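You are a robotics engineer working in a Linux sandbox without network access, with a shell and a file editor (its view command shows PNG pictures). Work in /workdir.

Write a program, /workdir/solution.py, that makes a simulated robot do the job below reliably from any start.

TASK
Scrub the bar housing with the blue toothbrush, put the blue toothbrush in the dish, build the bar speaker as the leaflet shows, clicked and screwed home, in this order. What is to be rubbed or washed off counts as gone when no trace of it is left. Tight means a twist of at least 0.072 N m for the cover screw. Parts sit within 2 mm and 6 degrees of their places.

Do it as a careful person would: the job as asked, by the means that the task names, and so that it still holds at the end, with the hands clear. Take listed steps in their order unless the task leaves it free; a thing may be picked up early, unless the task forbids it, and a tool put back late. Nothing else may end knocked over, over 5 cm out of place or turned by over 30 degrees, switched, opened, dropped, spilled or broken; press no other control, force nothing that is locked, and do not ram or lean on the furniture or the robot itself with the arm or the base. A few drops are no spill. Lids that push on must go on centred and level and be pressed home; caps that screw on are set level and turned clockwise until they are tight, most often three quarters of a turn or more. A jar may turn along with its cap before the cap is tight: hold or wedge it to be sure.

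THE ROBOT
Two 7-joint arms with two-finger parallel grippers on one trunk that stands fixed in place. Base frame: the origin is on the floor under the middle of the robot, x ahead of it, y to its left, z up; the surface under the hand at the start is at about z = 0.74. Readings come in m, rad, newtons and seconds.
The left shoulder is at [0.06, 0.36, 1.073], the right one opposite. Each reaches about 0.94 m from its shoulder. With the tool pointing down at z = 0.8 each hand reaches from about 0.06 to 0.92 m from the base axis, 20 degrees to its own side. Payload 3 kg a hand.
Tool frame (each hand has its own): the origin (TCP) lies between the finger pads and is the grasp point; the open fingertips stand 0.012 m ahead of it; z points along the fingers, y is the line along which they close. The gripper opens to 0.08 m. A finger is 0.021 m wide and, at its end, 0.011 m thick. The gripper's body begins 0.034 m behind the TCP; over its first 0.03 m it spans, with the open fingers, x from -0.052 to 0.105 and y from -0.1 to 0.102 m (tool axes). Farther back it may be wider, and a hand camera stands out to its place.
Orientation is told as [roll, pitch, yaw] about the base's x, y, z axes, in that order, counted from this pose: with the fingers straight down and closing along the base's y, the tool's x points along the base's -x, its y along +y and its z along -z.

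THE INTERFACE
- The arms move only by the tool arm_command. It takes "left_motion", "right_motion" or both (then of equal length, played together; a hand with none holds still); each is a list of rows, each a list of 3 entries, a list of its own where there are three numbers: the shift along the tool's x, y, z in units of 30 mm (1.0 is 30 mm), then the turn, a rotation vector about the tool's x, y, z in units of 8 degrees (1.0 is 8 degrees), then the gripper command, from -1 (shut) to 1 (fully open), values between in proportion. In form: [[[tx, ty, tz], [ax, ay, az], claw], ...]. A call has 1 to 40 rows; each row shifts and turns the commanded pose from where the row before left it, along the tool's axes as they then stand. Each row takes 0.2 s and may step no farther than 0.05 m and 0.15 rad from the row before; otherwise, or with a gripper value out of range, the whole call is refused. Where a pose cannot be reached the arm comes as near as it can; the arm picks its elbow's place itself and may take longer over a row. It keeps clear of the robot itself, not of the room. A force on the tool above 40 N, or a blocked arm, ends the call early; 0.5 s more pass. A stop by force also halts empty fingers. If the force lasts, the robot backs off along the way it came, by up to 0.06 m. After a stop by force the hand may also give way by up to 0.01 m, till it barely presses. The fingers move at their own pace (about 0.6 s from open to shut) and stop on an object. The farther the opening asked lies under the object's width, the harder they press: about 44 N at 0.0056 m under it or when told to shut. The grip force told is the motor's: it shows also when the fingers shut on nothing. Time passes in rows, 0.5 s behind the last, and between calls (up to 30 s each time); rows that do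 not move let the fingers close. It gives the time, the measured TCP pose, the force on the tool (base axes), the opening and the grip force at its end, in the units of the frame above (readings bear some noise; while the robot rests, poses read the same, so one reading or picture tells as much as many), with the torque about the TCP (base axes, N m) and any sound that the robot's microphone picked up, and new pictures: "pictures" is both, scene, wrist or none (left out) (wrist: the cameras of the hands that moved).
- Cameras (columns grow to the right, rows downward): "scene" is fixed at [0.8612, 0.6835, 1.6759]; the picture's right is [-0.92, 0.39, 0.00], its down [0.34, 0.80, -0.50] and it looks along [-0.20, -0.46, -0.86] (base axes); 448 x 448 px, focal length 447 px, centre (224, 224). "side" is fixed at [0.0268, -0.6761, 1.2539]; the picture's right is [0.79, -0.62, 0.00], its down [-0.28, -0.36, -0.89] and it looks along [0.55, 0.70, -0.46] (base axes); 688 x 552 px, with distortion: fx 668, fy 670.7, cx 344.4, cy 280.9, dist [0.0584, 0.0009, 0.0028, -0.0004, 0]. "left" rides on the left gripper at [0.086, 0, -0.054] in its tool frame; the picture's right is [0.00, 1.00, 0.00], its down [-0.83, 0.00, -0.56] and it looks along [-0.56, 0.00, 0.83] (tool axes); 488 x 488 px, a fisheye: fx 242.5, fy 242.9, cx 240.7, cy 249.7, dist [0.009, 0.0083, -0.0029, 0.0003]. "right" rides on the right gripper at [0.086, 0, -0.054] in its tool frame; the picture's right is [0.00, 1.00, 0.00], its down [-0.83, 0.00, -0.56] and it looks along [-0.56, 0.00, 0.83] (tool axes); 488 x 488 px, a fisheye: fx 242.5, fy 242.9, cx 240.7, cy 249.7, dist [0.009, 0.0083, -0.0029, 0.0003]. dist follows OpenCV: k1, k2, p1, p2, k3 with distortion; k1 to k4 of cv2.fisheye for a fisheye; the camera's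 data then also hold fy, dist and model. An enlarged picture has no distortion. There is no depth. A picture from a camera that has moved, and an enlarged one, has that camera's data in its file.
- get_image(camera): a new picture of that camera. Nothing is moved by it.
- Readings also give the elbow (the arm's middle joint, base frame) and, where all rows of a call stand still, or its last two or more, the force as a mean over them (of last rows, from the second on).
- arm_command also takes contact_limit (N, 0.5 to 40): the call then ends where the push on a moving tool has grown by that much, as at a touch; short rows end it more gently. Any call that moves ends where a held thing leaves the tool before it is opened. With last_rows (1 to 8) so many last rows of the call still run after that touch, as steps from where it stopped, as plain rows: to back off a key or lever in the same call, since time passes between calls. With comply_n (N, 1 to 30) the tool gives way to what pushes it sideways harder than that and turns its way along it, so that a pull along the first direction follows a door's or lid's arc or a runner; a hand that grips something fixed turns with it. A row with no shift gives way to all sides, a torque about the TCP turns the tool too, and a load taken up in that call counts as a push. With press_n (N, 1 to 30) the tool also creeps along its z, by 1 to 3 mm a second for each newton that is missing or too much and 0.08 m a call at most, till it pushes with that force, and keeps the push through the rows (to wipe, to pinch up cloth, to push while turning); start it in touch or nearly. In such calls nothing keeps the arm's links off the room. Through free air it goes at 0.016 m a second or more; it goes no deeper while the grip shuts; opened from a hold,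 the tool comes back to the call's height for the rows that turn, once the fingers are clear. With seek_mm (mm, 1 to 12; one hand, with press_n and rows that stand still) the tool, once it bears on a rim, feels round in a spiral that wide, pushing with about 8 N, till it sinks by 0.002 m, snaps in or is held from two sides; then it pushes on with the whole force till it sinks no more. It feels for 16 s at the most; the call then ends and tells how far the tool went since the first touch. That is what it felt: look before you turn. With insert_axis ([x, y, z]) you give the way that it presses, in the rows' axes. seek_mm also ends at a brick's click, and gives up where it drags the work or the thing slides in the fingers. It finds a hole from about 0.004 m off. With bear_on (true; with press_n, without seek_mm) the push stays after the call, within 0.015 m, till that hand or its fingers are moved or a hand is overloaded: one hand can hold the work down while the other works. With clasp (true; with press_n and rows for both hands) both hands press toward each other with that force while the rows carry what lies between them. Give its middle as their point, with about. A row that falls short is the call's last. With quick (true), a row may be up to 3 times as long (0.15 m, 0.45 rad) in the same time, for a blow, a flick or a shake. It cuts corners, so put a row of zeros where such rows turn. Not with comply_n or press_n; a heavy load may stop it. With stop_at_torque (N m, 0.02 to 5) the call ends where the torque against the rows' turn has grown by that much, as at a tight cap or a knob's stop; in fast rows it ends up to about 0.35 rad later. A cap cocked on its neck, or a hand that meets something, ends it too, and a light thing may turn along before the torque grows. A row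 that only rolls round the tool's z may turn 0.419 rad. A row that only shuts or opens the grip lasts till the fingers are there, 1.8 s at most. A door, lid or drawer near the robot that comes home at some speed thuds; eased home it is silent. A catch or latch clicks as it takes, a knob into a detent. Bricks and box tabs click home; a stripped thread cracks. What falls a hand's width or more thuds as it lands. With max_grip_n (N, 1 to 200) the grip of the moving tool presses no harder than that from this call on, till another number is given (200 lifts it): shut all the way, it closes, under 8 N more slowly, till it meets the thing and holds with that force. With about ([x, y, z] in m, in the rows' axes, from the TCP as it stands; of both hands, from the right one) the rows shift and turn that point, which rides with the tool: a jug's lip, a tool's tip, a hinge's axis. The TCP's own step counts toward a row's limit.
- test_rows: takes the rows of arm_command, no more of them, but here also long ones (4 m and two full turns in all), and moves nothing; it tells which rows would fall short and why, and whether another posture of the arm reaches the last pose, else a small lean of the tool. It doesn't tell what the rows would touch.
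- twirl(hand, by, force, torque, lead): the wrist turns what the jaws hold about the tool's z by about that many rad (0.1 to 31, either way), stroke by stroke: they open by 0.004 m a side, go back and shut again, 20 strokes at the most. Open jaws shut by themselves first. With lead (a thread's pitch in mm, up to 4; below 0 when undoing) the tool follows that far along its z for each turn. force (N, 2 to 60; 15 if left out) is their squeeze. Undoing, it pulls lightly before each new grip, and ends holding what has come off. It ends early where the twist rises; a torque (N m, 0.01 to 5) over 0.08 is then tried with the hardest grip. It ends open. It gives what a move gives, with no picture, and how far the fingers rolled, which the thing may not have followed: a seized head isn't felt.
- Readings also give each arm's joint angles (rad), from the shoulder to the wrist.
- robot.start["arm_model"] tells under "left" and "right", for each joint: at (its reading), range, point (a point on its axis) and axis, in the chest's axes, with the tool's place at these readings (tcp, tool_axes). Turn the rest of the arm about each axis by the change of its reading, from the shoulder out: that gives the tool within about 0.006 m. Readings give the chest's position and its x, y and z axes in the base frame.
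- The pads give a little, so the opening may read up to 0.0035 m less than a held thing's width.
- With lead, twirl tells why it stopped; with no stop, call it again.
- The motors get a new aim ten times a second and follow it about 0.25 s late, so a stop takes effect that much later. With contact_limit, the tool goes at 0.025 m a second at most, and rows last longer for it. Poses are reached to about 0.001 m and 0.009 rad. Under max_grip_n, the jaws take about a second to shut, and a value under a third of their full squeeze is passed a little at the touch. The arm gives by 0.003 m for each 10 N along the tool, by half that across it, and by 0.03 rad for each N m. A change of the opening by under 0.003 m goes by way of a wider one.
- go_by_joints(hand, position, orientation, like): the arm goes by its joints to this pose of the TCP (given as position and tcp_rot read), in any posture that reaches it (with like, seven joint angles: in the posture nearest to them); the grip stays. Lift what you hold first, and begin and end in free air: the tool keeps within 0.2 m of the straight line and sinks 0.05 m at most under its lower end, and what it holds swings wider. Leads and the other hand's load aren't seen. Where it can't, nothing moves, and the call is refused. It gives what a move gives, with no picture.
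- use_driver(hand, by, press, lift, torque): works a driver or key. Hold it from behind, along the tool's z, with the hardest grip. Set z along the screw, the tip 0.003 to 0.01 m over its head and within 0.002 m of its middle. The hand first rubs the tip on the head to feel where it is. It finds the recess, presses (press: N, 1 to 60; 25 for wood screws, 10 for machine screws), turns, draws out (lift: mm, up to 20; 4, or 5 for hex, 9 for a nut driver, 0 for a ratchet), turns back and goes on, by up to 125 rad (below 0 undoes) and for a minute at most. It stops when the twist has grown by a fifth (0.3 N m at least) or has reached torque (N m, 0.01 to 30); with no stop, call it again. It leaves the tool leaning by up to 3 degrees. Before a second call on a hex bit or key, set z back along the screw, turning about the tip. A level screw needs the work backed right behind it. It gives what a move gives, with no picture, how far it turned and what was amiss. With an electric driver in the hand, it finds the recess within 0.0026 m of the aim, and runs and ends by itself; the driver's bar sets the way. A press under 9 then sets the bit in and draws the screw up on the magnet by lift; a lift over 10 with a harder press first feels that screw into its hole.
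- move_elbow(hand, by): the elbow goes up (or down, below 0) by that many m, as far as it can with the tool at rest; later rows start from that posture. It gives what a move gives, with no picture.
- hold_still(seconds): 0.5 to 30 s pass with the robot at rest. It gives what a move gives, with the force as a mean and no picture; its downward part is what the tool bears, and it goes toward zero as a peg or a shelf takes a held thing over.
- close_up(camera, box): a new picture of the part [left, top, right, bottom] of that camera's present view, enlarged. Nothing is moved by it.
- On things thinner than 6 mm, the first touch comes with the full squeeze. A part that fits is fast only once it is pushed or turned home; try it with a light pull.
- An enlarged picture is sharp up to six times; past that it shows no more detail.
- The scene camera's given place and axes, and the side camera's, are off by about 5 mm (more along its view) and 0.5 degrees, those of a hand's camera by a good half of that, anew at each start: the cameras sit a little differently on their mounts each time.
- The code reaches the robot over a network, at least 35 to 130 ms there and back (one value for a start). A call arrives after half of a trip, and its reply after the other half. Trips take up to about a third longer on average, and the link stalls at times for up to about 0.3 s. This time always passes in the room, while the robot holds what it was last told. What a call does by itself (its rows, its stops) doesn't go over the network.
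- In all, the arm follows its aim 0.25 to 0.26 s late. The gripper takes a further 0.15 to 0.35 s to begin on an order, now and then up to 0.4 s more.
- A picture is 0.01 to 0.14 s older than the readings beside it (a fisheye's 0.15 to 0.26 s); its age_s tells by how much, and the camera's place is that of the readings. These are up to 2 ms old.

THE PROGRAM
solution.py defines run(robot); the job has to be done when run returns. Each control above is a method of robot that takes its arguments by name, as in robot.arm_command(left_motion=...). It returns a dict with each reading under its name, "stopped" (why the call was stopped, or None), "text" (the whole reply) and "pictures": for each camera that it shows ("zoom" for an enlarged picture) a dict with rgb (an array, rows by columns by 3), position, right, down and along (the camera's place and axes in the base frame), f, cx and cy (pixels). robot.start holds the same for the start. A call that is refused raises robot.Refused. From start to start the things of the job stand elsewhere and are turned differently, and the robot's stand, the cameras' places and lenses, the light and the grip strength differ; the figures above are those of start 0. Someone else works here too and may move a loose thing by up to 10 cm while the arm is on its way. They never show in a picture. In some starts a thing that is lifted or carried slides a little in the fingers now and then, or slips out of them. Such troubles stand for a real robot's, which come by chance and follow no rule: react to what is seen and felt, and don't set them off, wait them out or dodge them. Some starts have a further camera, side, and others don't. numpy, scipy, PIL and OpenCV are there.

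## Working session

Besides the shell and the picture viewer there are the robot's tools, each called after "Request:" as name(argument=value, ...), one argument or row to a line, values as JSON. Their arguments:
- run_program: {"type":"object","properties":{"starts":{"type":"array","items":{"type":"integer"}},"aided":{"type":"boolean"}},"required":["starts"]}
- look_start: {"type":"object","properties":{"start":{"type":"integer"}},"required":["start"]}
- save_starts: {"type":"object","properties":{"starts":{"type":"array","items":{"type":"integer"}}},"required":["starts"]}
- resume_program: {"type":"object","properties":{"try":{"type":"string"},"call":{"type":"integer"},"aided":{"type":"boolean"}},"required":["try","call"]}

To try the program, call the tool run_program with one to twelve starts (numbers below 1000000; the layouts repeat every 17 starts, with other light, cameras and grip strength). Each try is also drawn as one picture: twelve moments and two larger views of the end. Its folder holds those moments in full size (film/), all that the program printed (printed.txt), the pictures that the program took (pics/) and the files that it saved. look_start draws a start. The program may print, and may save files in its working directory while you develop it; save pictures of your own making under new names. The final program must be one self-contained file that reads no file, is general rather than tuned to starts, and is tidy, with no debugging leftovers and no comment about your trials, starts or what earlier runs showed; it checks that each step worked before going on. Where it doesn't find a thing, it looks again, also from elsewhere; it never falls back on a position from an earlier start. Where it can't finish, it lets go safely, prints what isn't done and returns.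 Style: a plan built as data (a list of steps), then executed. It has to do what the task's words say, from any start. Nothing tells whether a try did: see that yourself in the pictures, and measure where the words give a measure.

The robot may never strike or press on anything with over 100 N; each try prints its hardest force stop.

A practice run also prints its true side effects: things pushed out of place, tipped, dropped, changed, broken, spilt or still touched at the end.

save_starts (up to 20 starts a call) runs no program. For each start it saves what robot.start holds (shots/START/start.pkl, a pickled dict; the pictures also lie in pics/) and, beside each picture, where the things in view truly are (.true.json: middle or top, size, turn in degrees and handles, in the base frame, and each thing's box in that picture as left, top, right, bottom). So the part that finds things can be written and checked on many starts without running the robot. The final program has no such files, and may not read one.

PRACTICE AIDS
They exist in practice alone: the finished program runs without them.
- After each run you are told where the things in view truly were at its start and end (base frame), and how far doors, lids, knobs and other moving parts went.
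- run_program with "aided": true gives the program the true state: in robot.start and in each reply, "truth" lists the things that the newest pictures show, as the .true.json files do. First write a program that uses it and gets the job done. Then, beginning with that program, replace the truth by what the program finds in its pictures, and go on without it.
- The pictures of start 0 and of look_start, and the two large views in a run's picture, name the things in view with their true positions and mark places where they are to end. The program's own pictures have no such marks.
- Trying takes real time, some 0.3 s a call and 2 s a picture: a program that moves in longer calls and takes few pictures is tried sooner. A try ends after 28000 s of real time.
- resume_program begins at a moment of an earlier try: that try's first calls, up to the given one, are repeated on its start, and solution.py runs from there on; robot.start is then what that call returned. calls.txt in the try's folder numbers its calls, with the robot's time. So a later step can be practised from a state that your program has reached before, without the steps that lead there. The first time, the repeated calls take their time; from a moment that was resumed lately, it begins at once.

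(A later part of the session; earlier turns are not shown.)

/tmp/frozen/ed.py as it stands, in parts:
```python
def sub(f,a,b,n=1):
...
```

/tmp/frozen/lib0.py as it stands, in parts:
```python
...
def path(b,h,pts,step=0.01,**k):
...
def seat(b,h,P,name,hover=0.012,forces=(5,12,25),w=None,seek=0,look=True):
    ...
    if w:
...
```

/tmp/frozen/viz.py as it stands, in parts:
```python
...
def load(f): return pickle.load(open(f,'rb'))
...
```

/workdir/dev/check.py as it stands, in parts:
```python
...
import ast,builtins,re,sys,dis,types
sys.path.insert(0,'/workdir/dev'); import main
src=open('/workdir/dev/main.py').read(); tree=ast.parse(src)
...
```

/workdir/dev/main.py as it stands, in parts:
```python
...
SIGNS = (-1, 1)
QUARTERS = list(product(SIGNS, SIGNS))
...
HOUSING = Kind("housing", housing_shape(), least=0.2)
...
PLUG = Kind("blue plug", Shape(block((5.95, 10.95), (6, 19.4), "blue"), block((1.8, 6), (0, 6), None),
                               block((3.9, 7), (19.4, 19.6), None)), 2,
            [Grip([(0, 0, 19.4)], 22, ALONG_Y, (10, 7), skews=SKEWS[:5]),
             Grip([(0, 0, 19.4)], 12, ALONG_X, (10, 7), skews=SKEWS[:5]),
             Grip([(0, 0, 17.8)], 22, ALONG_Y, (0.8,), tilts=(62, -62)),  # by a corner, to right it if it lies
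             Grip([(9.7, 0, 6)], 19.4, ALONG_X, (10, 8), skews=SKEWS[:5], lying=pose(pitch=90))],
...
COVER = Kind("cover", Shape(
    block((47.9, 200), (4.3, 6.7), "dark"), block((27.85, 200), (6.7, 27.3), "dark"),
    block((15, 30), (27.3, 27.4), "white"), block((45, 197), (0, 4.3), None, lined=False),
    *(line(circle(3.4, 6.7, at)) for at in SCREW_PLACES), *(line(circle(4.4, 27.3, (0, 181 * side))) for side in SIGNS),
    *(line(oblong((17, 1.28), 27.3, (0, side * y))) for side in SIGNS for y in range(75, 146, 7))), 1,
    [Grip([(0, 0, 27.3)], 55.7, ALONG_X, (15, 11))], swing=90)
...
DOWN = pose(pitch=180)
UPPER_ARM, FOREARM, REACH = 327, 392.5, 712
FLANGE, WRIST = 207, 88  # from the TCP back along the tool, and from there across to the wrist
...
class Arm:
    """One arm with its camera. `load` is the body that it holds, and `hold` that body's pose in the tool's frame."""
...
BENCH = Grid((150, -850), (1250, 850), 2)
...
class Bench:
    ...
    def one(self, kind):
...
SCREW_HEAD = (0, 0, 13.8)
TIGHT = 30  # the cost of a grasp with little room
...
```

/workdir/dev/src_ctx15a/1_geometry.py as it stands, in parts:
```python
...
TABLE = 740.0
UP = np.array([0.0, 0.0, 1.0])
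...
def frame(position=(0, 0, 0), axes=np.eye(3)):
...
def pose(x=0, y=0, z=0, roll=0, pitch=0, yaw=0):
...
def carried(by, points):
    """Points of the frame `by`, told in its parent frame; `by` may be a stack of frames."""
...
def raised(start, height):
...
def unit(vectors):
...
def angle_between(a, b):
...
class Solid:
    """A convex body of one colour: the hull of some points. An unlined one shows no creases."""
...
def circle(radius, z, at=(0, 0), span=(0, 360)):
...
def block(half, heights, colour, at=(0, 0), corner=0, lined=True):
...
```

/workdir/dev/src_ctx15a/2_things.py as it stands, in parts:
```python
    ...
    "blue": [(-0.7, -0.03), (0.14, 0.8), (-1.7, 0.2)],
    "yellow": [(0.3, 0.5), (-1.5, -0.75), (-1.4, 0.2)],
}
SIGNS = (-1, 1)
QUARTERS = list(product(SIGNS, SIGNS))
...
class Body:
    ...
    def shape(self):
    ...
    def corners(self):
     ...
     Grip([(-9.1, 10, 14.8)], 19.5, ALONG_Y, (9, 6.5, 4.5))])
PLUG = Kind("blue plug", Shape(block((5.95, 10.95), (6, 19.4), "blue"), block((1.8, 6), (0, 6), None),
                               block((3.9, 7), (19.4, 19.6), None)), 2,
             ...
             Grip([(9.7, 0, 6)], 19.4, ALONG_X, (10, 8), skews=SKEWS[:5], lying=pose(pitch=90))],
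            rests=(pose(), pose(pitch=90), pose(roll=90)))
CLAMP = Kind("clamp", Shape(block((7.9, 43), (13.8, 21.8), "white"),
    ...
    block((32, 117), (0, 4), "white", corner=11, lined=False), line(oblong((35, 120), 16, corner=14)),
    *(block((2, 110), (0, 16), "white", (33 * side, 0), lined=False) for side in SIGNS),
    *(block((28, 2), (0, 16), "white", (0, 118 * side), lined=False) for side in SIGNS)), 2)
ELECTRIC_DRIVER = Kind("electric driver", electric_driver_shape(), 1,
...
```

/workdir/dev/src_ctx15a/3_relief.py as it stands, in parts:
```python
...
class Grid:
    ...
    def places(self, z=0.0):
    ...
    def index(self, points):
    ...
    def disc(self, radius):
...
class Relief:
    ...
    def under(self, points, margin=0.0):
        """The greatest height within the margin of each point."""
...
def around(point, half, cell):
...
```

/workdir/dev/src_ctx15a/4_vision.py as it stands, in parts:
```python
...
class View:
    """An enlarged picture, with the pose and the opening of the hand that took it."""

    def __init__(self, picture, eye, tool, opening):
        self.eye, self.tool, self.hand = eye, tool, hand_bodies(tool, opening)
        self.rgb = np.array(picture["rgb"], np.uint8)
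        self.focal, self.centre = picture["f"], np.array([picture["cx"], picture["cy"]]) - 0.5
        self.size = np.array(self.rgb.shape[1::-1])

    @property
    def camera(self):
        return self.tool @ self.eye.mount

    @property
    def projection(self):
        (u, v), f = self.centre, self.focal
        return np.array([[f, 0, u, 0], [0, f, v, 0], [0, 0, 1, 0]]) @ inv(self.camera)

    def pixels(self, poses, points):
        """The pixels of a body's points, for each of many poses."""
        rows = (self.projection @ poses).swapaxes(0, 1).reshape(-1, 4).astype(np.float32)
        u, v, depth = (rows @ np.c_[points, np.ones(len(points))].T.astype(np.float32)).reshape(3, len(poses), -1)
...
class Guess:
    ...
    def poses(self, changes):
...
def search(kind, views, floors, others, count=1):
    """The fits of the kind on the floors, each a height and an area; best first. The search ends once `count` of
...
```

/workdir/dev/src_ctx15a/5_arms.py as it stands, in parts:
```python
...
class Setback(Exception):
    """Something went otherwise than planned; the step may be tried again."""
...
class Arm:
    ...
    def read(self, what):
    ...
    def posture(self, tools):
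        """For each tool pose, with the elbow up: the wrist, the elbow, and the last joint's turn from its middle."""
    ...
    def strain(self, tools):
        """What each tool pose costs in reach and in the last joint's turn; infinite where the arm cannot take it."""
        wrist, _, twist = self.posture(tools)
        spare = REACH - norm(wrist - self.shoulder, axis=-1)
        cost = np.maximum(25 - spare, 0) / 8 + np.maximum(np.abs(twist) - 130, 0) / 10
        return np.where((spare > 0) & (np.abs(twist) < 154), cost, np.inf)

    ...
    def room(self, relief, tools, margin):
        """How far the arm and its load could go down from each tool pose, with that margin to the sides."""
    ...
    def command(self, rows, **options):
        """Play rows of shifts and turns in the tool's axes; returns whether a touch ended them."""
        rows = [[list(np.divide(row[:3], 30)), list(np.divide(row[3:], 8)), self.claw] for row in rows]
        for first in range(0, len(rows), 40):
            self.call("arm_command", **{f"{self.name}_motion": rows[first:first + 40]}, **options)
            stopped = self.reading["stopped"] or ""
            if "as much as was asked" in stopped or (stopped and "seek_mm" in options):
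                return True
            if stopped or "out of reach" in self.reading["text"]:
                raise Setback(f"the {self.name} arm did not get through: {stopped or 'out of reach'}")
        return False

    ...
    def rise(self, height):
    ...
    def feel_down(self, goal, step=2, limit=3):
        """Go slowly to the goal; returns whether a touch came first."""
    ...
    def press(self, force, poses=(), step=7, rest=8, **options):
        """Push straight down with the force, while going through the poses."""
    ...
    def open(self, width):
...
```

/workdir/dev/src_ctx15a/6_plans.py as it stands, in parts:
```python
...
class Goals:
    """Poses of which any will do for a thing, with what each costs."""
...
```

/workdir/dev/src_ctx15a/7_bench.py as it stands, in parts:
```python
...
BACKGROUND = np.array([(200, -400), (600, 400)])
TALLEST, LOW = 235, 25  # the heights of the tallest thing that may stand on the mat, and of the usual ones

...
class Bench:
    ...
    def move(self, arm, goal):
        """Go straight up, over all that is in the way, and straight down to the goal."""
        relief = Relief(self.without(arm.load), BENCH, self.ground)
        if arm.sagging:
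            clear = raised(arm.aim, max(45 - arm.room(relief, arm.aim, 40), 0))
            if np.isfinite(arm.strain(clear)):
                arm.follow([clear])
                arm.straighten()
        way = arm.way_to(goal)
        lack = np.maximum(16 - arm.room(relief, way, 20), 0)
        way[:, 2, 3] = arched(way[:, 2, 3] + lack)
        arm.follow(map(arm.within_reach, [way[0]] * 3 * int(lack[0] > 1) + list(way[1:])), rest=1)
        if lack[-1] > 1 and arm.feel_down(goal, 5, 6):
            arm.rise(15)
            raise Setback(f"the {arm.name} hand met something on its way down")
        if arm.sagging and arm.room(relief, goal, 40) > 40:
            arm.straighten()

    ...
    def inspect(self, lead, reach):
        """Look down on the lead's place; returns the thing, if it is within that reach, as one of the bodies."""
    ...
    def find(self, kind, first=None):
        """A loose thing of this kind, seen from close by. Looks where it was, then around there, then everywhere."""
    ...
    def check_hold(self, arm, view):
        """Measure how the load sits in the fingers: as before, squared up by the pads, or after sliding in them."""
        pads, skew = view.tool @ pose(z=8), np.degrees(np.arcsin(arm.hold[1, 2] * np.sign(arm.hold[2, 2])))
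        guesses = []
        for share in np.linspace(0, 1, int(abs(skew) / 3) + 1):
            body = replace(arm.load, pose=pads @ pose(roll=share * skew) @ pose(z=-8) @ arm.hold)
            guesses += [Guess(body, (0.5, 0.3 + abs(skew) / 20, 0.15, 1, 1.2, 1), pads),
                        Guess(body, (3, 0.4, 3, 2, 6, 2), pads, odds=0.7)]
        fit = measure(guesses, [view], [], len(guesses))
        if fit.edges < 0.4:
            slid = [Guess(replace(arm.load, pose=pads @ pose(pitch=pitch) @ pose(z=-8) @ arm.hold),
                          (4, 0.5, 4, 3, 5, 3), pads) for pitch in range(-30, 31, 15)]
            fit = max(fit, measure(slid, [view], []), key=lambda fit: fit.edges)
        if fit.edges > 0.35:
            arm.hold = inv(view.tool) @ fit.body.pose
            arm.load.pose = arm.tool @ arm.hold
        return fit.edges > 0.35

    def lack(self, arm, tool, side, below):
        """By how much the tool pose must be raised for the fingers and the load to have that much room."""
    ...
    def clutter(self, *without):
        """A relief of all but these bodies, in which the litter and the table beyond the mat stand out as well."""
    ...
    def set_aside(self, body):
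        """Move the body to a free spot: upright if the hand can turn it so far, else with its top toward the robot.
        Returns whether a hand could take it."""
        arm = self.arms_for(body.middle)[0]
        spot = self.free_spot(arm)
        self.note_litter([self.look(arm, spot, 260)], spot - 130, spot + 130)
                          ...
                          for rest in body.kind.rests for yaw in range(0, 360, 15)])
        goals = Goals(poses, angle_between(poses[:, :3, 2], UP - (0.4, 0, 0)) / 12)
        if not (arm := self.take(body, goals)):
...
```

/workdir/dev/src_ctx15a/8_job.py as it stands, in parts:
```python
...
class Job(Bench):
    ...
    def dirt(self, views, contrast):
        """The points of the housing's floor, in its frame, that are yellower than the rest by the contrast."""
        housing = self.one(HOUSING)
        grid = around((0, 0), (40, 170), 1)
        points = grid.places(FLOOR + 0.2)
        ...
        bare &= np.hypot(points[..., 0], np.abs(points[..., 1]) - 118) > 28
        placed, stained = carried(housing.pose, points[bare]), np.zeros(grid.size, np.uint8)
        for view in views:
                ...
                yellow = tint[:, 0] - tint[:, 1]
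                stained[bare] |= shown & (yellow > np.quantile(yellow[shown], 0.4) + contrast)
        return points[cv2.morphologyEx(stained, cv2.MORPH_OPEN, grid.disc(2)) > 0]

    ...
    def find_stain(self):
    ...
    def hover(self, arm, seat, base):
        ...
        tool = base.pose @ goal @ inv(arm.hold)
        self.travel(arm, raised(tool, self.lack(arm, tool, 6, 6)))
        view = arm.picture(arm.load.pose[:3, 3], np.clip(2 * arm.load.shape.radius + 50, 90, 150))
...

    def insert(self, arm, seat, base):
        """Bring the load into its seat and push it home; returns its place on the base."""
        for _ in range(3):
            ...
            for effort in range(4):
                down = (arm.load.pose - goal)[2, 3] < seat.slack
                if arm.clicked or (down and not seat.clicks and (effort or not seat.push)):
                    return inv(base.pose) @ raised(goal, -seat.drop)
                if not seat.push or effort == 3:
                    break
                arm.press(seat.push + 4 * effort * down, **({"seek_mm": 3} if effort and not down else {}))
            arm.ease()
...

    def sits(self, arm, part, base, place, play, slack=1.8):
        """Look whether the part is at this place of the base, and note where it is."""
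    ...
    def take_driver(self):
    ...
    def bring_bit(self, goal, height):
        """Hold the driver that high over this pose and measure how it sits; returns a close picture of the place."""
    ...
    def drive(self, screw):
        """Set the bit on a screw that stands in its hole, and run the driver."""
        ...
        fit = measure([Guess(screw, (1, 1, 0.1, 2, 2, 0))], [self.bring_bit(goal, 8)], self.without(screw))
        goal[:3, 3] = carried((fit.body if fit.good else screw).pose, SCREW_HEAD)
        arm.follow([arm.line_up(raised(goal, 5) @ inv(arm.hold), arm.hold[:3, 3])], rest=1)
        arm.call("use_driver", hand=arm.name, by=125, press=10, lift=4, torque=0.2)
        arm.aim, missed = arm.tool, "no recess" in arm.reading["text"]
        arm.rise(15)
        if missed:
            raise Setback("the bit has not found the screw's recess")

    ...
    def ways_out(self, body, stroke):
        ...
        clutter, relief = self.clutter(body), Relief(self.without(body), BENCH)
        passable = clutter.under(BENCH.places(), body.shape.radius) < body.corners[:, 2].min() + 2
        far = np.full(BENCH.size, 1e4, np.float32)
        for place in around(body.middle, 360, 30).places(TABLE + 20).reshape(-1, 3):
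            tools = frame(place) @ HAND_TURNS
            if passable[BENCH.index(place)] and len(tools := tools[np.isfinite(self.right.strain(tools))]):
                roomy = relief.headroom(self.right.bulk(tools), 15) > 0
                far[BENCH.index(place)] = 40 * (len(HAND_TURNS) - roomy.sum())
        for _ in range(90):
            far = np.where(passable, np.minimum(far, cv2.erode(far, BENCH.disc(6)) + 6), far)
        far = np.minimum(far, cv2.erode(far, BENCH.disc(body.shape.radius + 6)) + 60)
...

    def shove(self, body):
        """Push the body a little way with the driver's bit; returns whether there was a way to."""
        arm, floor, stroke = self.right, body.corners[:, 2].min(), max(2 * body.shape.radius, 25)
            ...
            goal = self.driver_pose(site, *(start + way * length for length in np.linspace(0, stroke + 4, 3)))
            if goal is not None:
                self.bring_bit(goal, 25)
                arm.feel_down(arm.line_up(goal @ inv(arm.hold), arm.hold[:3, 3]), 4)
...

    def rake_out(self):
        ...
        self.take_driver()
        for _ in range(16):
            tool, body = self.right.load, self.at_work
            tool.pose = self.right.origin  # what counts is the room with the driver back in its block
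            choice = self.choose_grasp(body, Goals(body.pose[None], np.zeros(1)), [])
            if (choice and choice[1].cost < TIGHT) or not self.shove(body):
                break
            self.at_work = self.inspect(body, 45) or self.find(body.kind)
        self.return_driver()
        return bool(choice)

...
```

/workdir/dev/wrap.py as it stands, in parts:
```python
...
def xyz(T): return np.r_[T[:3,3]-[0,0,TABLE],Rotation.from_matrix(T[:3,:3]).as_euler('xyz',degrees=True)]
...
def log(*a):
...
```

```bash
cd /workdir; cat > /tmp/e1.py <<'E'
import sys; sys.path.insert(0,'/workdir/dev')
from ed import sub
sub('2','''    "yellow": [(0.3, 0.5), (-1.5, -0.75), (-1.4, 0.2)],
''','''    "yellow": [(0.3, 0.5), (-1.5, -0.75), (-1.4, 0.2)],
    "brass": [(0.17, 0.42), (-0.62, -0.2), (-1.4, 0.8)],
''')
sub('2','block((1.8, 6), (0, 6), None),','block((1.8, 6), (0, 6), "brass"),')
sub('2','rests=(pose(), pose(pitch=90), pose(roll=90)))','rests=(pose(), pose(pitch=90), pose(roll=90)), least=0.38)')
sub('2','''    *(block((2, 110), (0, 16), "white", (33 * side, 0), lined=False) for side in SIGNS),
    *(block((28, 2), (0, 16), "white", (0, 118 * side), lined=False) for side in SIGNS)), 2)''',
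'''    *(block((2, 106), (0, 16), "white", (33 * side, 0), lined=False) for side in SIGNS),
    *(block((21, 2), (0, 16), "white", (0, 118 * side), lined=False) for side in SIGNS),
    *(Solid(np.vstack([circle(14, z, (21, 106), span=(0, 90)) for z in (0, 16)]) * (i, j, 1), "white", lined=False)
      for i, j in QUARTERS)), 2)''')
# arms
sub('5','''        wrist, _, twist = self.posture(tools)
        spare = REACH - norm(wrist - self.shoulder, axis=-1)
        cost = np.maximum(25 - spare, 0) / 8 + np.maximum(np.abs(twist) - 130, 0) / 10
        return np.where((spare > 0) & (np.abs(twist) < 154), cost, np.inf)''',
'''        wrist, elbow, twist = self.posture(tools)
        spare = REACH - norm(wrist - self.shoulder, axis=-1)
        along, across = tools[..., :3, 2], unit(np.cross(UP, wrist - self.shoulder))
        inward = np.cross(across, unit(tools[..., :3, 3] - FLANGE * along - elbow))
        bent = (along * inward).sum(-1) + np.abs((along * across).sum(-1)) / 2 > 0.05  # the wrist cannot bend back
        cost = np.maximum(25 - spare, 0) / 8 + np.maximum(np.abs(twist) - 130, 0) / 10
        return np.where(bent & (spare > 0) & (np.abs(twist) < 154), cost, np.inf)''')
sub('5','''    @property
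    def sagging(self):
        """Whether the upper arm has rolled so far that the elbow leaves its place on top."""
        return abs(self.read("joint angles")[2]) > 0.45
''','''    @property
    def sag(self):
        """How far the upper arm has rolled, in radians, taking the elbow from its place on top."""
        return abs(self.read("joint angles")[2])
''')
sub('7','''        if arm.sagging:
            clear = raised(arm.aim, max(45 - arm.room(relief, arm.aim, 40), 0))
''','''        if arm.sag > SAG:
            clear = raised(arm.aim, max(45 + 45 * arm.sag * bool(arm.load) - arm.room(relief, arm.aim, 40), 0))
''')
sub('7','''        if arm.sagging and arm.room(relief, goal, 40) > 40:''','''        if arm.sag > SAG and arm.room(relief, goal, 40) > 40 + 45 * arm.sag * bool(arm.load):''')
sub('7','''TALLEST, LOW =''','''SAG = 0.45  # from which on an arm is straightened
TALLEST, LOW =''')
sub('7','''upright if the hand can turn it so far, else with its top toward the robot.''','''upright if the hand can turn it so far, else with its top to the arm's side.''')
sub('7','''        goals = Goals(poses, angle_between(poses[:, :3, 2], UP - (0.4, 0, 0)) / 12)''',
'''        outward = arm.side * unit(np.cross(UP, spot - arm.shoulder))
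        goals = Goals(poses, angle_between(poses[:, :3, 2], UP + 0.4 * outward) / 12)''')
# job
sub('8','''        """The points of the housing's floor, in its frame, that are yellower than the rest by the contrast."""
        housing = self.one(HOUSING)
        grid = around((0, 0), (40, 170), 1)''','''        """The points of the housing's floor, in its frame, that look yellower than the rest by the contrast."""
        housing = self.one(HOUSING)
        grid = around((0, 0), (35, 170), 1)''')
sub('8','''        placed, stained = carried(housing.pose, points[bare]), np.zeros(grid.size, np.uint8)''',
'''        placed, votes = carried(housing.pose, points[bare]), np.zeros(grid.size)''')
sub('8','''                stained[bare] |= shown & (yellow > np.quantile(yellow[shown], 0.4) + contrast)
        return points[cv2.morphologyEx(stained, cv2.MORPH_OPEN, grid.disc(2)) > 0]''',
'''                votes[bare] += shown * ((yellow > np.quantile(yellow[shown], 0.4) + contrast) - 0.4)
        return points[cv2.morphologyEx(np.uint8(votes > 0), cv2.MORPH_OPEN, grid.disc(2)) > 0]''')
sub('8','''raised(tool, self.lack(arm, tool, 6, 6)))''','''raised(tool, max(self.lack(arm, tool, 6, 6), 3)))''')
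sub('8','''        """Bring the load into its seat and push it home; returns its place on the base."""''',
'''        """Bring the load into its seat and push it home; returns its place on the base. A part that is in its seat
        but does not click is left there, since the fingers themselves may be in its way."""''')
sub('8','''                down = (arm.load.pose - goal)[2, 3] < seat.slack
                if arm.clicked or (down and not seat.clicks and (effort or not seat.push)):
                    return inv(base.pose) @ raised(goal, -seat.drop)
                if not seat.push or effort == 3:
                    break
                arm.press(seat.push + 4 * effort * down, **({"seek_mm": 3} if effort and not down else {}))''',
'''                high = (arm.load.pose - goal)[2, 3] - seat.slack
                if arm.clicked or (effort >= (3 if seat.clicks else seat.push > 0) and high < 1.5 * seat.clicks):
                    return inv(base.pose) @ raised(goal, -seat.drop)
                if not seat.push or effort == 3:
                    break
                arm.press(seat.push + 4 * effort * (high < 0), **({"seek_mm": 3} if effort and high > 0 else {}))''')
sub('8','''        goal[:3, 3] = carried((fit.body if fit.good else screw).pose, SCREW_HEAD)
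''','''        if fit.edges < 0.4:
            self.sits(arm, screw, self.one(COVER), inv(self.one(COVER).pose) @ screw.pose, 2)
            raise Setback("the screw is not where it was seen")
        goal[:3, 3] = carried(fit.body.pose, SCREW_HEAD)
''')
sub('8','''        arm.rise(15)
        if missed:''','''        arm.rise(8)
        inward = unit((self.one(COVER).middle - head) * (0, 1, 0))  # lets the nest strip a housing that hangs on the bit
        arm.feel_down(frame(12 * inward) @ arm.aim, 4, 6)
        arm.rise(10)
        if missed:''')
sub('8','''        passable = clutter.under(BENCH.places(), body.shape.radius) < body.corners[:, 2].min() + 2
''','''        passable, open_ = (clutter.under(BENCH.places(), body.shape.radius + more) < body.corners[:, 2].min() + 2
                           for more in (0, 16))
''')
sub('8','''            if passable[BENCH.index(place)] and len(''','''            if open_[BENCH.index(place)] and len(''')
sub('8','''        for _ in range(90):
            far = np.where(passable, np.minimum(far, cv2.erode(far, BENCH.disc(6)) + 6), far)''',
'''        for _ in range(90):
            far = np.where(passable, np.minimum(far, cv2.erode(far, BENCH.disc(6)) + np.float32(18 - 12 * open_)), far)''')
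sub('8','''    def shove(self, body):
        """Push the body a little way with the driver's bit; returns whether there was a way to."""''',
'''    def shove(self, body, vain):
        """Push the body a little way with the driver's bit, in none of the vain ways; returns the way, or None."""''')
sub('8','''            if goal is not None:
                self.bring_bit(goal, 25)''','''            if goal is not None and all(angle_between(way, other) > 25 for other in vain):
                self.bring_bit(goal, 25)''')
sub('8','''                return True
        return False

    def rake_out''','''                return way

    def rake_out''')
sub('8','''        for _ in range(16):
            tool, body = self.right.load, self.at_work
''','''        vain = []
        for _ in range(20):
            tool, body, before = self.right.load, self.at_work, self.at_work.middle
''')
sub('8','''            if (choice and choice[1].cost < TIGHT) or not self.shove(body):
                break
            self.at_work = self.inspect(body, 45) or self.find(body.kind)
''','''            if (choice and choice[1].cost < TIGHT) or (way := self.shove(body, vain)) is None:
                break
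            self.at_work = self.inspect(body, 45) or self.find(body.kind)
            vain = [*vain, way] if norm(self.at_work.middle - before) < 3 else []
''')
E
python3 /tmp/e1.py; bash dev/build.sh; python3 dev/check.py; sed -n '/^def circle/,/^def block/p' src/1_geometry.py; cat dev/ed.py; sed -n 160,275p src/4_vision.py
```

```text
long lines [1900]
def circle(radius, z, at=(0, 0), span=(0, 360)):
    steps = max(2, round((span[1] - span[0]) / (10 if radius > 12 else 20)))
    angles = np.radians(np.linspace(*span, steps + 1))
    radius = radius * (1 + (angles[1] - angles[0]) ** 2 / 10)
    return np.c_[at[0] + radius * np.cos(angles), at[1] + radius * np.sin(angles), np.full(steps + 1, z)]


def oblong(half, z, at=(0, 0), corner=0):
    """The closed outline of a level rectangle, with rounded corners if `corner` gives their radius."""
    signs = [(1, 1), (-1, 1), (-1, -1), (1, -1)]
    centres = [np.add(at, np.multiply(sign, np.subtract(half, corner))) for sign in signs]
    points = np.vstack([circle(corner, z, centre, (90 * k, 90 * k + 90)) if corner else [[*centre, z]]
                        for k, centre in enumerate(centres)])
    return np.vstack([points, points[:1]])


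def drum(radius, heights, colour, at=(0, 0), top_radius=None, lined=True):
    return Solid(np.vstack([circle(radius, heights[0], at), circle(top_radius or radius, heights[1], at)]),
                 colour, lined)


def block(half, heights, colour, at=(0, 0), corner=0, lined=True):
def sub(f,a,b,n=1):
    import glob
    f=glob.glob('/workdir/src/%s*'%f)[0]; s=open(f).read(); assert s.count(a)==n,(f,a,s.count(a)); open(f,'w').write(s.replace(a,b))

@dataclass
class Guess:
    """Where a body may be: near its pose, shifted along and turned about the axes of `pivot` by about `spread`."""
    body: Body
    spread: tuple
    pivot: np.ndarray = None
    odds: float = 1.0  # below 1 for an unusual way to lie
    floor: float = 0.0  # no corner can be lower

    def __post_init__(self):
        self.spread = np.array(self.spread, float)
        if self.pivot is None:
            self.pivot = frame(self.body.middle)

    def poses(self, changes):
        return self.pivot @ nudged(np.eye(4), changes) @ inv(self.pivot) @ self.body.pose


@dataclass(eq=False)
class Fit:
    """A measured body; `edges` and `colour` tell from 0 to 1 how well the pictures bear it out."""
    body: Body
    edges: float = 0.0
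    colour: float = 0.0
    seen: float = 0.0
    odds: float = 1.0

    @property
    def quality(self):
        return self.edges * (0.3 + 0.7 * self.colour) * self.odds

    @property
    def good(self):
        return self.seen > 60 and self.quality > self.body.kind.least


def scan(guess, views, others, centre=np.zeros(6), share=2.0, count=500):
    """Try many changes within that share of the guess's spread; returns the best score and change, and their step."""
    travel = share * guess.spread * np.r_[1, 1, 1, [np.radians(guess.body.shape.radius)] * 3]
    step = 0.6 * max(np.prod(1 + 1.5 * travel) / count, 1) ** (1 / max((travel > 1).sum(), 1))
    changes = centre + ((lots(count, 6) + 0.5) % 1 * 2 - 1) * share * guess.spread
    poses = guess.poses(changes)
    body = replace(guess.body, pose=poses[0])
    edges, colours, lengths, skin = np.zeros(count), np.zeros(count), 1e-6, 1e-6
    for view in views:
        scale = min(view.project(body.middle)[1], 15)
        points, directions, weights = view.outline(body, others, np.clip(body.shape.radius * scale / 10, 4, 20))
        if len(points):
            across = view.crossings(carried(body.pose, points), directions @ body.pose[:3, :3].T)[2]
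            found = sample(view.edge_map(max(round(step * scale), 1)), view.pixels(poses, points)).reshape(count, -1)
            edges, lengths = edges + found @ (doubled(across) * weights[:, None]).ravel(), lengths + weights.sum()
            total, samples = view.colour_match(body, poses, others)
            colours, skin = colours + total, skin + samples
    scores = edges / lengths + 0.5 * colours / skin
    return scores.max(), changes[scores.argmax()], step


def refine(guess, views, others, change=np.zeros(6), window=1.0, eye=None):
    """Draw the body's edges onto the pictures' edges. With `eye`, that camera's mount is corrected as well."""
    spreads = np.r_[guess.spread, MOUNT_SPREAD if eye else np.zeros(6)] + 1e-4
    state, mount = np.r_[change, np.zeros(6)], eye and eye.mount
    for step, share in enumerate([1, 1, 0.7, 0.5, 0.35, 0.25, 0.25]):
        body = replace(guess.body, pose=guess.poses(state[:6]))
        if step in (0, 3):
            outlines = [(view, *view.outline(body, others)) for view in views]
        rows = [edge_equations(view, body, guess.pivot, *outline, window * share)
                for view, *outline in outlines if len(outline[0])]
        if not rows:
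            return Fit(body)
        jacobian, misses, strengths, lengths, blurs = map(np.concatenate, zip(*rows))
        delta = np.zeros(12)
        for _ in range(4):
            left = misses - jacobian @ delta
            weights = strengths * lengths / 40 / blurs ** 2 / (1 + (left / np.maximum(blurs, window * share / 2)) ** 2)
            delta = np.linalg.solve((jacobian.T * weights) @ jacobian + np.diag(spreads ** -2),
                                    (jacobian.T * weights) @ misses - state / spreads ** 2)
        state = state + delta
        if eye:
            eye.mount = mount @ nudged(np.eye(4), state[6:])
    body = replace(guess.body, pose=guess.poses(state[:6]))
    support = strengths * np.exp(-((misses - jacobian @ delta) / blurs) ** 2 / 8)
    totals, samples = zip(*[view.colour_match(body, body.pose[None], others) for view in views])
    return Fit(body, support @ lengths / lengths.sum(), (sum(totals)[0] + 2) / (sum(samples) + 3), lengths.sum())


def edge_equations(view, body, pivot, points, directions, lengths, window):
    """How far each edge sample misses its edge, in mm, and how changes of the body and the camera alter that."""
    points = carried(body.pose, points)
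    pixels, scale, across = view.crossings(points, directions @ body.pose[:3, :3].T)
    offsets, strengths = view.nearest_edges(pixels, across, max(window * np.median(scale), 1.2))
    camera = view.camera
    pull = np.c_[across, -((pixels - view.centre) * across).sum(1) / view.focal] @ camera[:3, :3].T
    columns = []
    for about, sign in ((pivot, 1), (camera, -1)):
        local = sign * pull @ about[:3, :3]
        columns += [local, np.radians(np.cross(carried(inv(about), points), local))]
    return np.hstack(columns), offsets / scale, strengths, lengths, np.hypot(0.5 / scale, 0.15)


def measure(guesses, views, others, tries=3):
    """The best fit among the likeliest of some guesses, each narrowed down from coarse to fine."""
    fits = [Fit(guesses[0].body)]
    scans = [(scan(guess, views, others), guess) for guess in guesses]
    scans.sort(key=lambda entry: -entry[0][0] * entry[1].odds)
    for (_, change, step), guess in scans[:tries]:
        for share in (1, 0.5, 0.25, 0.12):
            if step > 1.2:
                _, change, step = scan(guess, views, others, change, share)
        fit = refine(guess, views, others, change, 1.5 * step)
        sunk = max(guess.floor - fit.body.corners[:, 2].min(), 0)
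        fits.append(replace(fit, odds=guess.odds / (1 + (sunk / 2) ** 2)))
    return max(fits, key=lambda fit: fit.quality)


def fit_mount(body, views, others):
```

```bash
cd /workdir; grep -h -A1 "fit electric driver" runs/0[45]*/log.txt runs/06*/log.txt | grep "fit screw" | grep -o "e[0-9.]* c[0-9.]* o.*" | awk '{printf "%s/%s ",$1,$2}'; echo; cat > /tmp/e2.py <<'E'
import sys; sys.path.insert(0,'/workdir/dev')
from ed import sub
sub('8','''        if fit.edges < 0.4:
            self.sits(arm, screw, self.one(COVER), inv(self.one(COVER).pose) @ screw.pose, 2)
            raise''','''        if not fit.good:
            raise''')
sub('8','''        inward = unit((self.one(COVER).middle - head) * (0, 1, 0))  # lets the nest strip a housing that hangs on the bit
        arm.feel_down(frame(12 * inward) @ arm.aim, 4, 6)
''','''        inward = unit((self.one(COVER).middle - head) * (0, 1, 0))
        arm.feel_down(frame(12 * inward) @ arm.aim, 4, 6)  # if the bit sticks, the nest holds the housing back
''')
sub('8','''        self.take_driver()
        self.drive(screw)
        if not self.sits(self.right, screw, cover, pose(*place, SCREW_HOME), 2, 1):
            raise Setback("the screw is not home")
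''','''        self.take_driver()
        is_home = partial(self.sits, self.right, screw, cover, pose(*place, SCREW_HOME), 2, 1)
        if not (self.veer and is_home()):
            self.drive(screw)
            if not is_home():
                raise Setback("the screw is not home")
''')
sub('1','from functools import cache, ','from functools import cache, ') if 0 else None
E
python3 /tmp/e2.py; grep -n "import" src/1_geometry.py
```

```text
e0.69/c0.72 e0.69/c0.67 e0.74/c0.86 e0.62/c0.87 e0.67/c0.79 e0.63/c0.84 e0.56/c0.80 e0.49/c0.58 e0.37/c0.36 e0.58/c0.44 e0.51/c0.78 e0.59/c0.45 e0.48/c0.74 e0.41/c0.38 e0.26/c0.35 e0.26/c0.13 e0.19/c0.04 e0.66/c0.84 e0.73/c0.71 e0.50/c0.43 e0.58/c0.82 e0.62/c0.92 e0.63/c0.52 e0.66/c0.49 e0.71/c0.60 e0.74/c0.66 e0.71/c0.71 e0.74/c0.73 e0.74/c0.70 e0.75/c0.68 e0.73/c0.72 e0.72/c0.75 e0.72/c0.76 e0.72/c0.70 e0.68/c0.77 e0.72/c0.78 e0.71/c0.81 e0.64/c0.74 e0.60/c0.76 e0.28/c0.47 e0.07/c0.13 e0.09/c0.04 e0.07/c0.03 
7:import re
8:from contextlib import suppress
9:from dataclasses import dataclass, field, replace
10:from functools import cache, cached_property, lru_cache
11:from itertools import combinations, product
13:import cv2
14:import numpy as np
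15:from numpy.linalg import inv, norm
16:from scipy.spatial import ConvexHull
17:from scipy.spatial.transform import Rotation
```

```bash
cd /workdir; sed -i 's/from functools import cache, cached_property, lru_cache/from functools import cache, cached_property, lru_cache, partial/' src/1_geometry.py; bash dev/build.sh; python3 dev/check.py; cat > /tmp/t2.py <<'E'
import sys; sys.path.insert(0,'/workdir/dev')
import wrap; from wrap import *
import re
st=pickle.load(open('/workdir/shots/9/start.pkl','rb'))
class R: start=st
arms={'r':Arm(R,'right'),'l':Arm(R,'left')}
n=0;bad=[]
for f in glob.glob('/workdir/runs/0[56]*/log.txt'):
    for l in open(f):
        m=re.search(r'\. arm ([rl]) \d+ [^\[]*\[([^\]]*)\] \[([^\]]*)\]',l)
        if m:
            T=frame(np.array(m[2].split(),float)+(0,0,TABLE),Rotation.from_euler('xyz',np.array(m[3].split(),float),degrees=True).as_matrix())@DOWN
            n+=1
            if n%3: continue
            a=arms[m[1]]; w,e,tw=a.posture(T)
            if not np.isfinite(a.strain(T)) and abs(tw)<154 and norm(w-a.shoulder)<REACH: bad.append(f[14:25]+l[:110].rstrip())
print(n//3,len(bad)); print('\n'.join(bad[::max(len(bad)//14,1)]))
d='/workdir/runs/067_start23'; V=lambda n:pickle.load(open(f'{d}/v/v{n:03d}.pkl','rb'))
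for d in ['/workdir/runs/067_start23','/workdir/runs/067_start20','/workdir/runs/067_start45']:
    job=pickle.load(open(d+'/s01.pkl','rb'))[0]; job.find_stain(); print(len(job.stain),job.stain.min(0),job.stain.max(0),job.bouts)
    x=job.dirt([V(28),V(29)],.06); print(len(x),len(x[norm(x[:,None]-job.stain,axis=2).min(1)<2]))
d='/workdir/runs/067_start26'; job=pickle.load(open(d+'/s10.pkl','rb'))[0]
for n,p in [(81,(512,-415)),(84,(512,-415)),(87,(512,-415)),(90,(512,-415)),(60,(703,-118)),(63,(703,-118)),(50,(731,-160)),(57,(699,-152)),(32,(960,463))]:
    fs=search(PLUG,[V(n)],[(TABLE,np.array(p)+[[-20],[20]])],[b for b in job.bodies if b.kind is not PLUG])
    print(n,*['| %s e%.2f c%.2f q%.2f'%(xyz(f.body.pose),f.edges,f.colour,f.quality) for f in fs[:1]])
E
OMP_NUM_THREADS=1 python3 /tmp/t2.py
```

```text
long lines []
2183 57
067_start25 211  412 1006    . arm r 2 [ 411.6 -120.    80.4] [  -0.2   75.  -105. ] F [ 0.7 -0.2  1.3] o16.5 q13,22,0
067_start25 226  432 1046    . arm r 6 conta=3 [ 412.1 -120.1   71.5] [  -0.2   76.  -105.8] F [-0.1  0.2  0. ] o16.5 q12
067_start25 241  454 1105    . arm r 8 press=14 [ 412.4 -119.8   71.4] [  -0.4   76.  -105.7] F [-2.2 -1.3 13.7] o16.5 q1
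067_start25 274  518 1208    . arm r 8 press=18 [ 411.3 -121.    71.3] [   0.4   76.3 -104.9] F [-2.9 -1.8 18.2] o16.4 q1
067_start25 290  538 1254    . arm r 1 [ 412.  -121.2   81.6] [   1.4   75.9 -103.9] F [ 0.  -0.2  0. ] o16.4 q11,22,2
067_start25 323  606 1337    . arm r 29 [ 410.4 -120.8   93. ] [  -0.3   75.  -105.1] F [-0.1  0.3  0. ] o16.6 q12,19,1
067_start25 340  628 1376    . arm r 2 [ 410.7 -121.5   82.7] [   0.2   76.1 -105.2] F [-0.7 -0.4  0.1] o16.6 q11,22,1
067_start25 355  650 1419    . arm r 5 conta=3 [ 410.9 -120.8   71.9] [   0.2   76.  -105.6] F [ 0.1 -0.6  3.1] o16.6 q11
067_start25 393  719 1543    . arm r 1 [ 411.1 -120.9   72.4] [  -1.3   75.9 -106.9] F [-0.9  0.1  0.1] o16.5 q-28,31,37
067_start25 409  741 1608    . arm r 1 [ 409.8 -120.2   81.6] [  -2.6   76.6 -107.8] F [-0.3 -0.4  0.2] o16.5 q11,23,1
067_start25 442  811 1736    . arm r 3 conta=6 [ 408.9 -120.6   82.9] [  -0.4   75.1 -105.9] F [ 0.5  0.4 -0.2] o16.6 q13
067_start25 459  834 1802    . arm r 2 conta=3 [ 411.  -120.    78.1] [  -0.2   75.7 -106. ] F [-0.5  0.5  0.1] o16.6 q12
067_start25 474  856 1875    . arm r 8 press=10 [ 410.9 -120.2   71.3] [  -0.5   75.9 -105.7] F [-2.  -1.4  9.5] o16.6 q1
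067_start25 507  917 1998    . arm r 8 press=14 [ 411.  -119.2   71.5] [   0.9   76.3 -104.4] F [-1.5 -1.6 14.5] o16.7 q6
067_start26 399  939 1849    . arm r 24 [ 501.6 -413.4   57.5] [  0.2 -28.1  -1.5] F [-0.9  0.  -0.5] o31.8 q-45,32,41
1180 [-29.  -70.   12.7] [ 27.  -37.   12.7] [np.float64(-61.0), np.float64(-43.0), np.float64(-61.0), np.float64(-43.0)]
427 0
1161 [-28.  -70.   12.7] [ 28.  -37.   12.7] [np.float64(-61.0), np.float64(-43.0), np.float64(-61.0), np.float64(-43.0)]
0 0
1151 [-28.  -70.   12.7] [ 27.  -38.   12.7] [np.float64(-61.0), np.float64(-43.0), np.float64(-61.0), np.float64(-43.0)]
0 0
81 | [ 524.4 -414.2    5.9   74.9   89.7 -105.1] e0.67 c0.99 q0.60
84 | [ 524.1 -414.5    6.1  165.7   89.3  -14.5] e0.70 c0.98 q0.62
87 | [ 524.4 -414.9    5.8   -0.2   89.2  178.7] e0.77 c0.98 q0.68
90 | [ 524.  -414.7    6.1  171.9   89.3   -7.9] e0.62 c0.97 q0.54
60 | [ 702.6 -126.     6.  -140.5   89.6  -62.1] e0.72 c0.96 q0.63
63 | [ 703.2 -124.6    6.  -114.6   89.5  -36. ] e0.73 c0.96 q0.64
50 | [ 730.9 -160.4    0.    -0.    -0.    81. ] e0.82 c0.78 q0.64
57 | [ 699.2 -152.4   -0.    -0.    -0.   -98.2] e0.79 c0.79 q0.64
32 | [ 974.3  463.6    5.9  -13.4   89.3 -146.4] e0.36 c0.86 q0.22
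```

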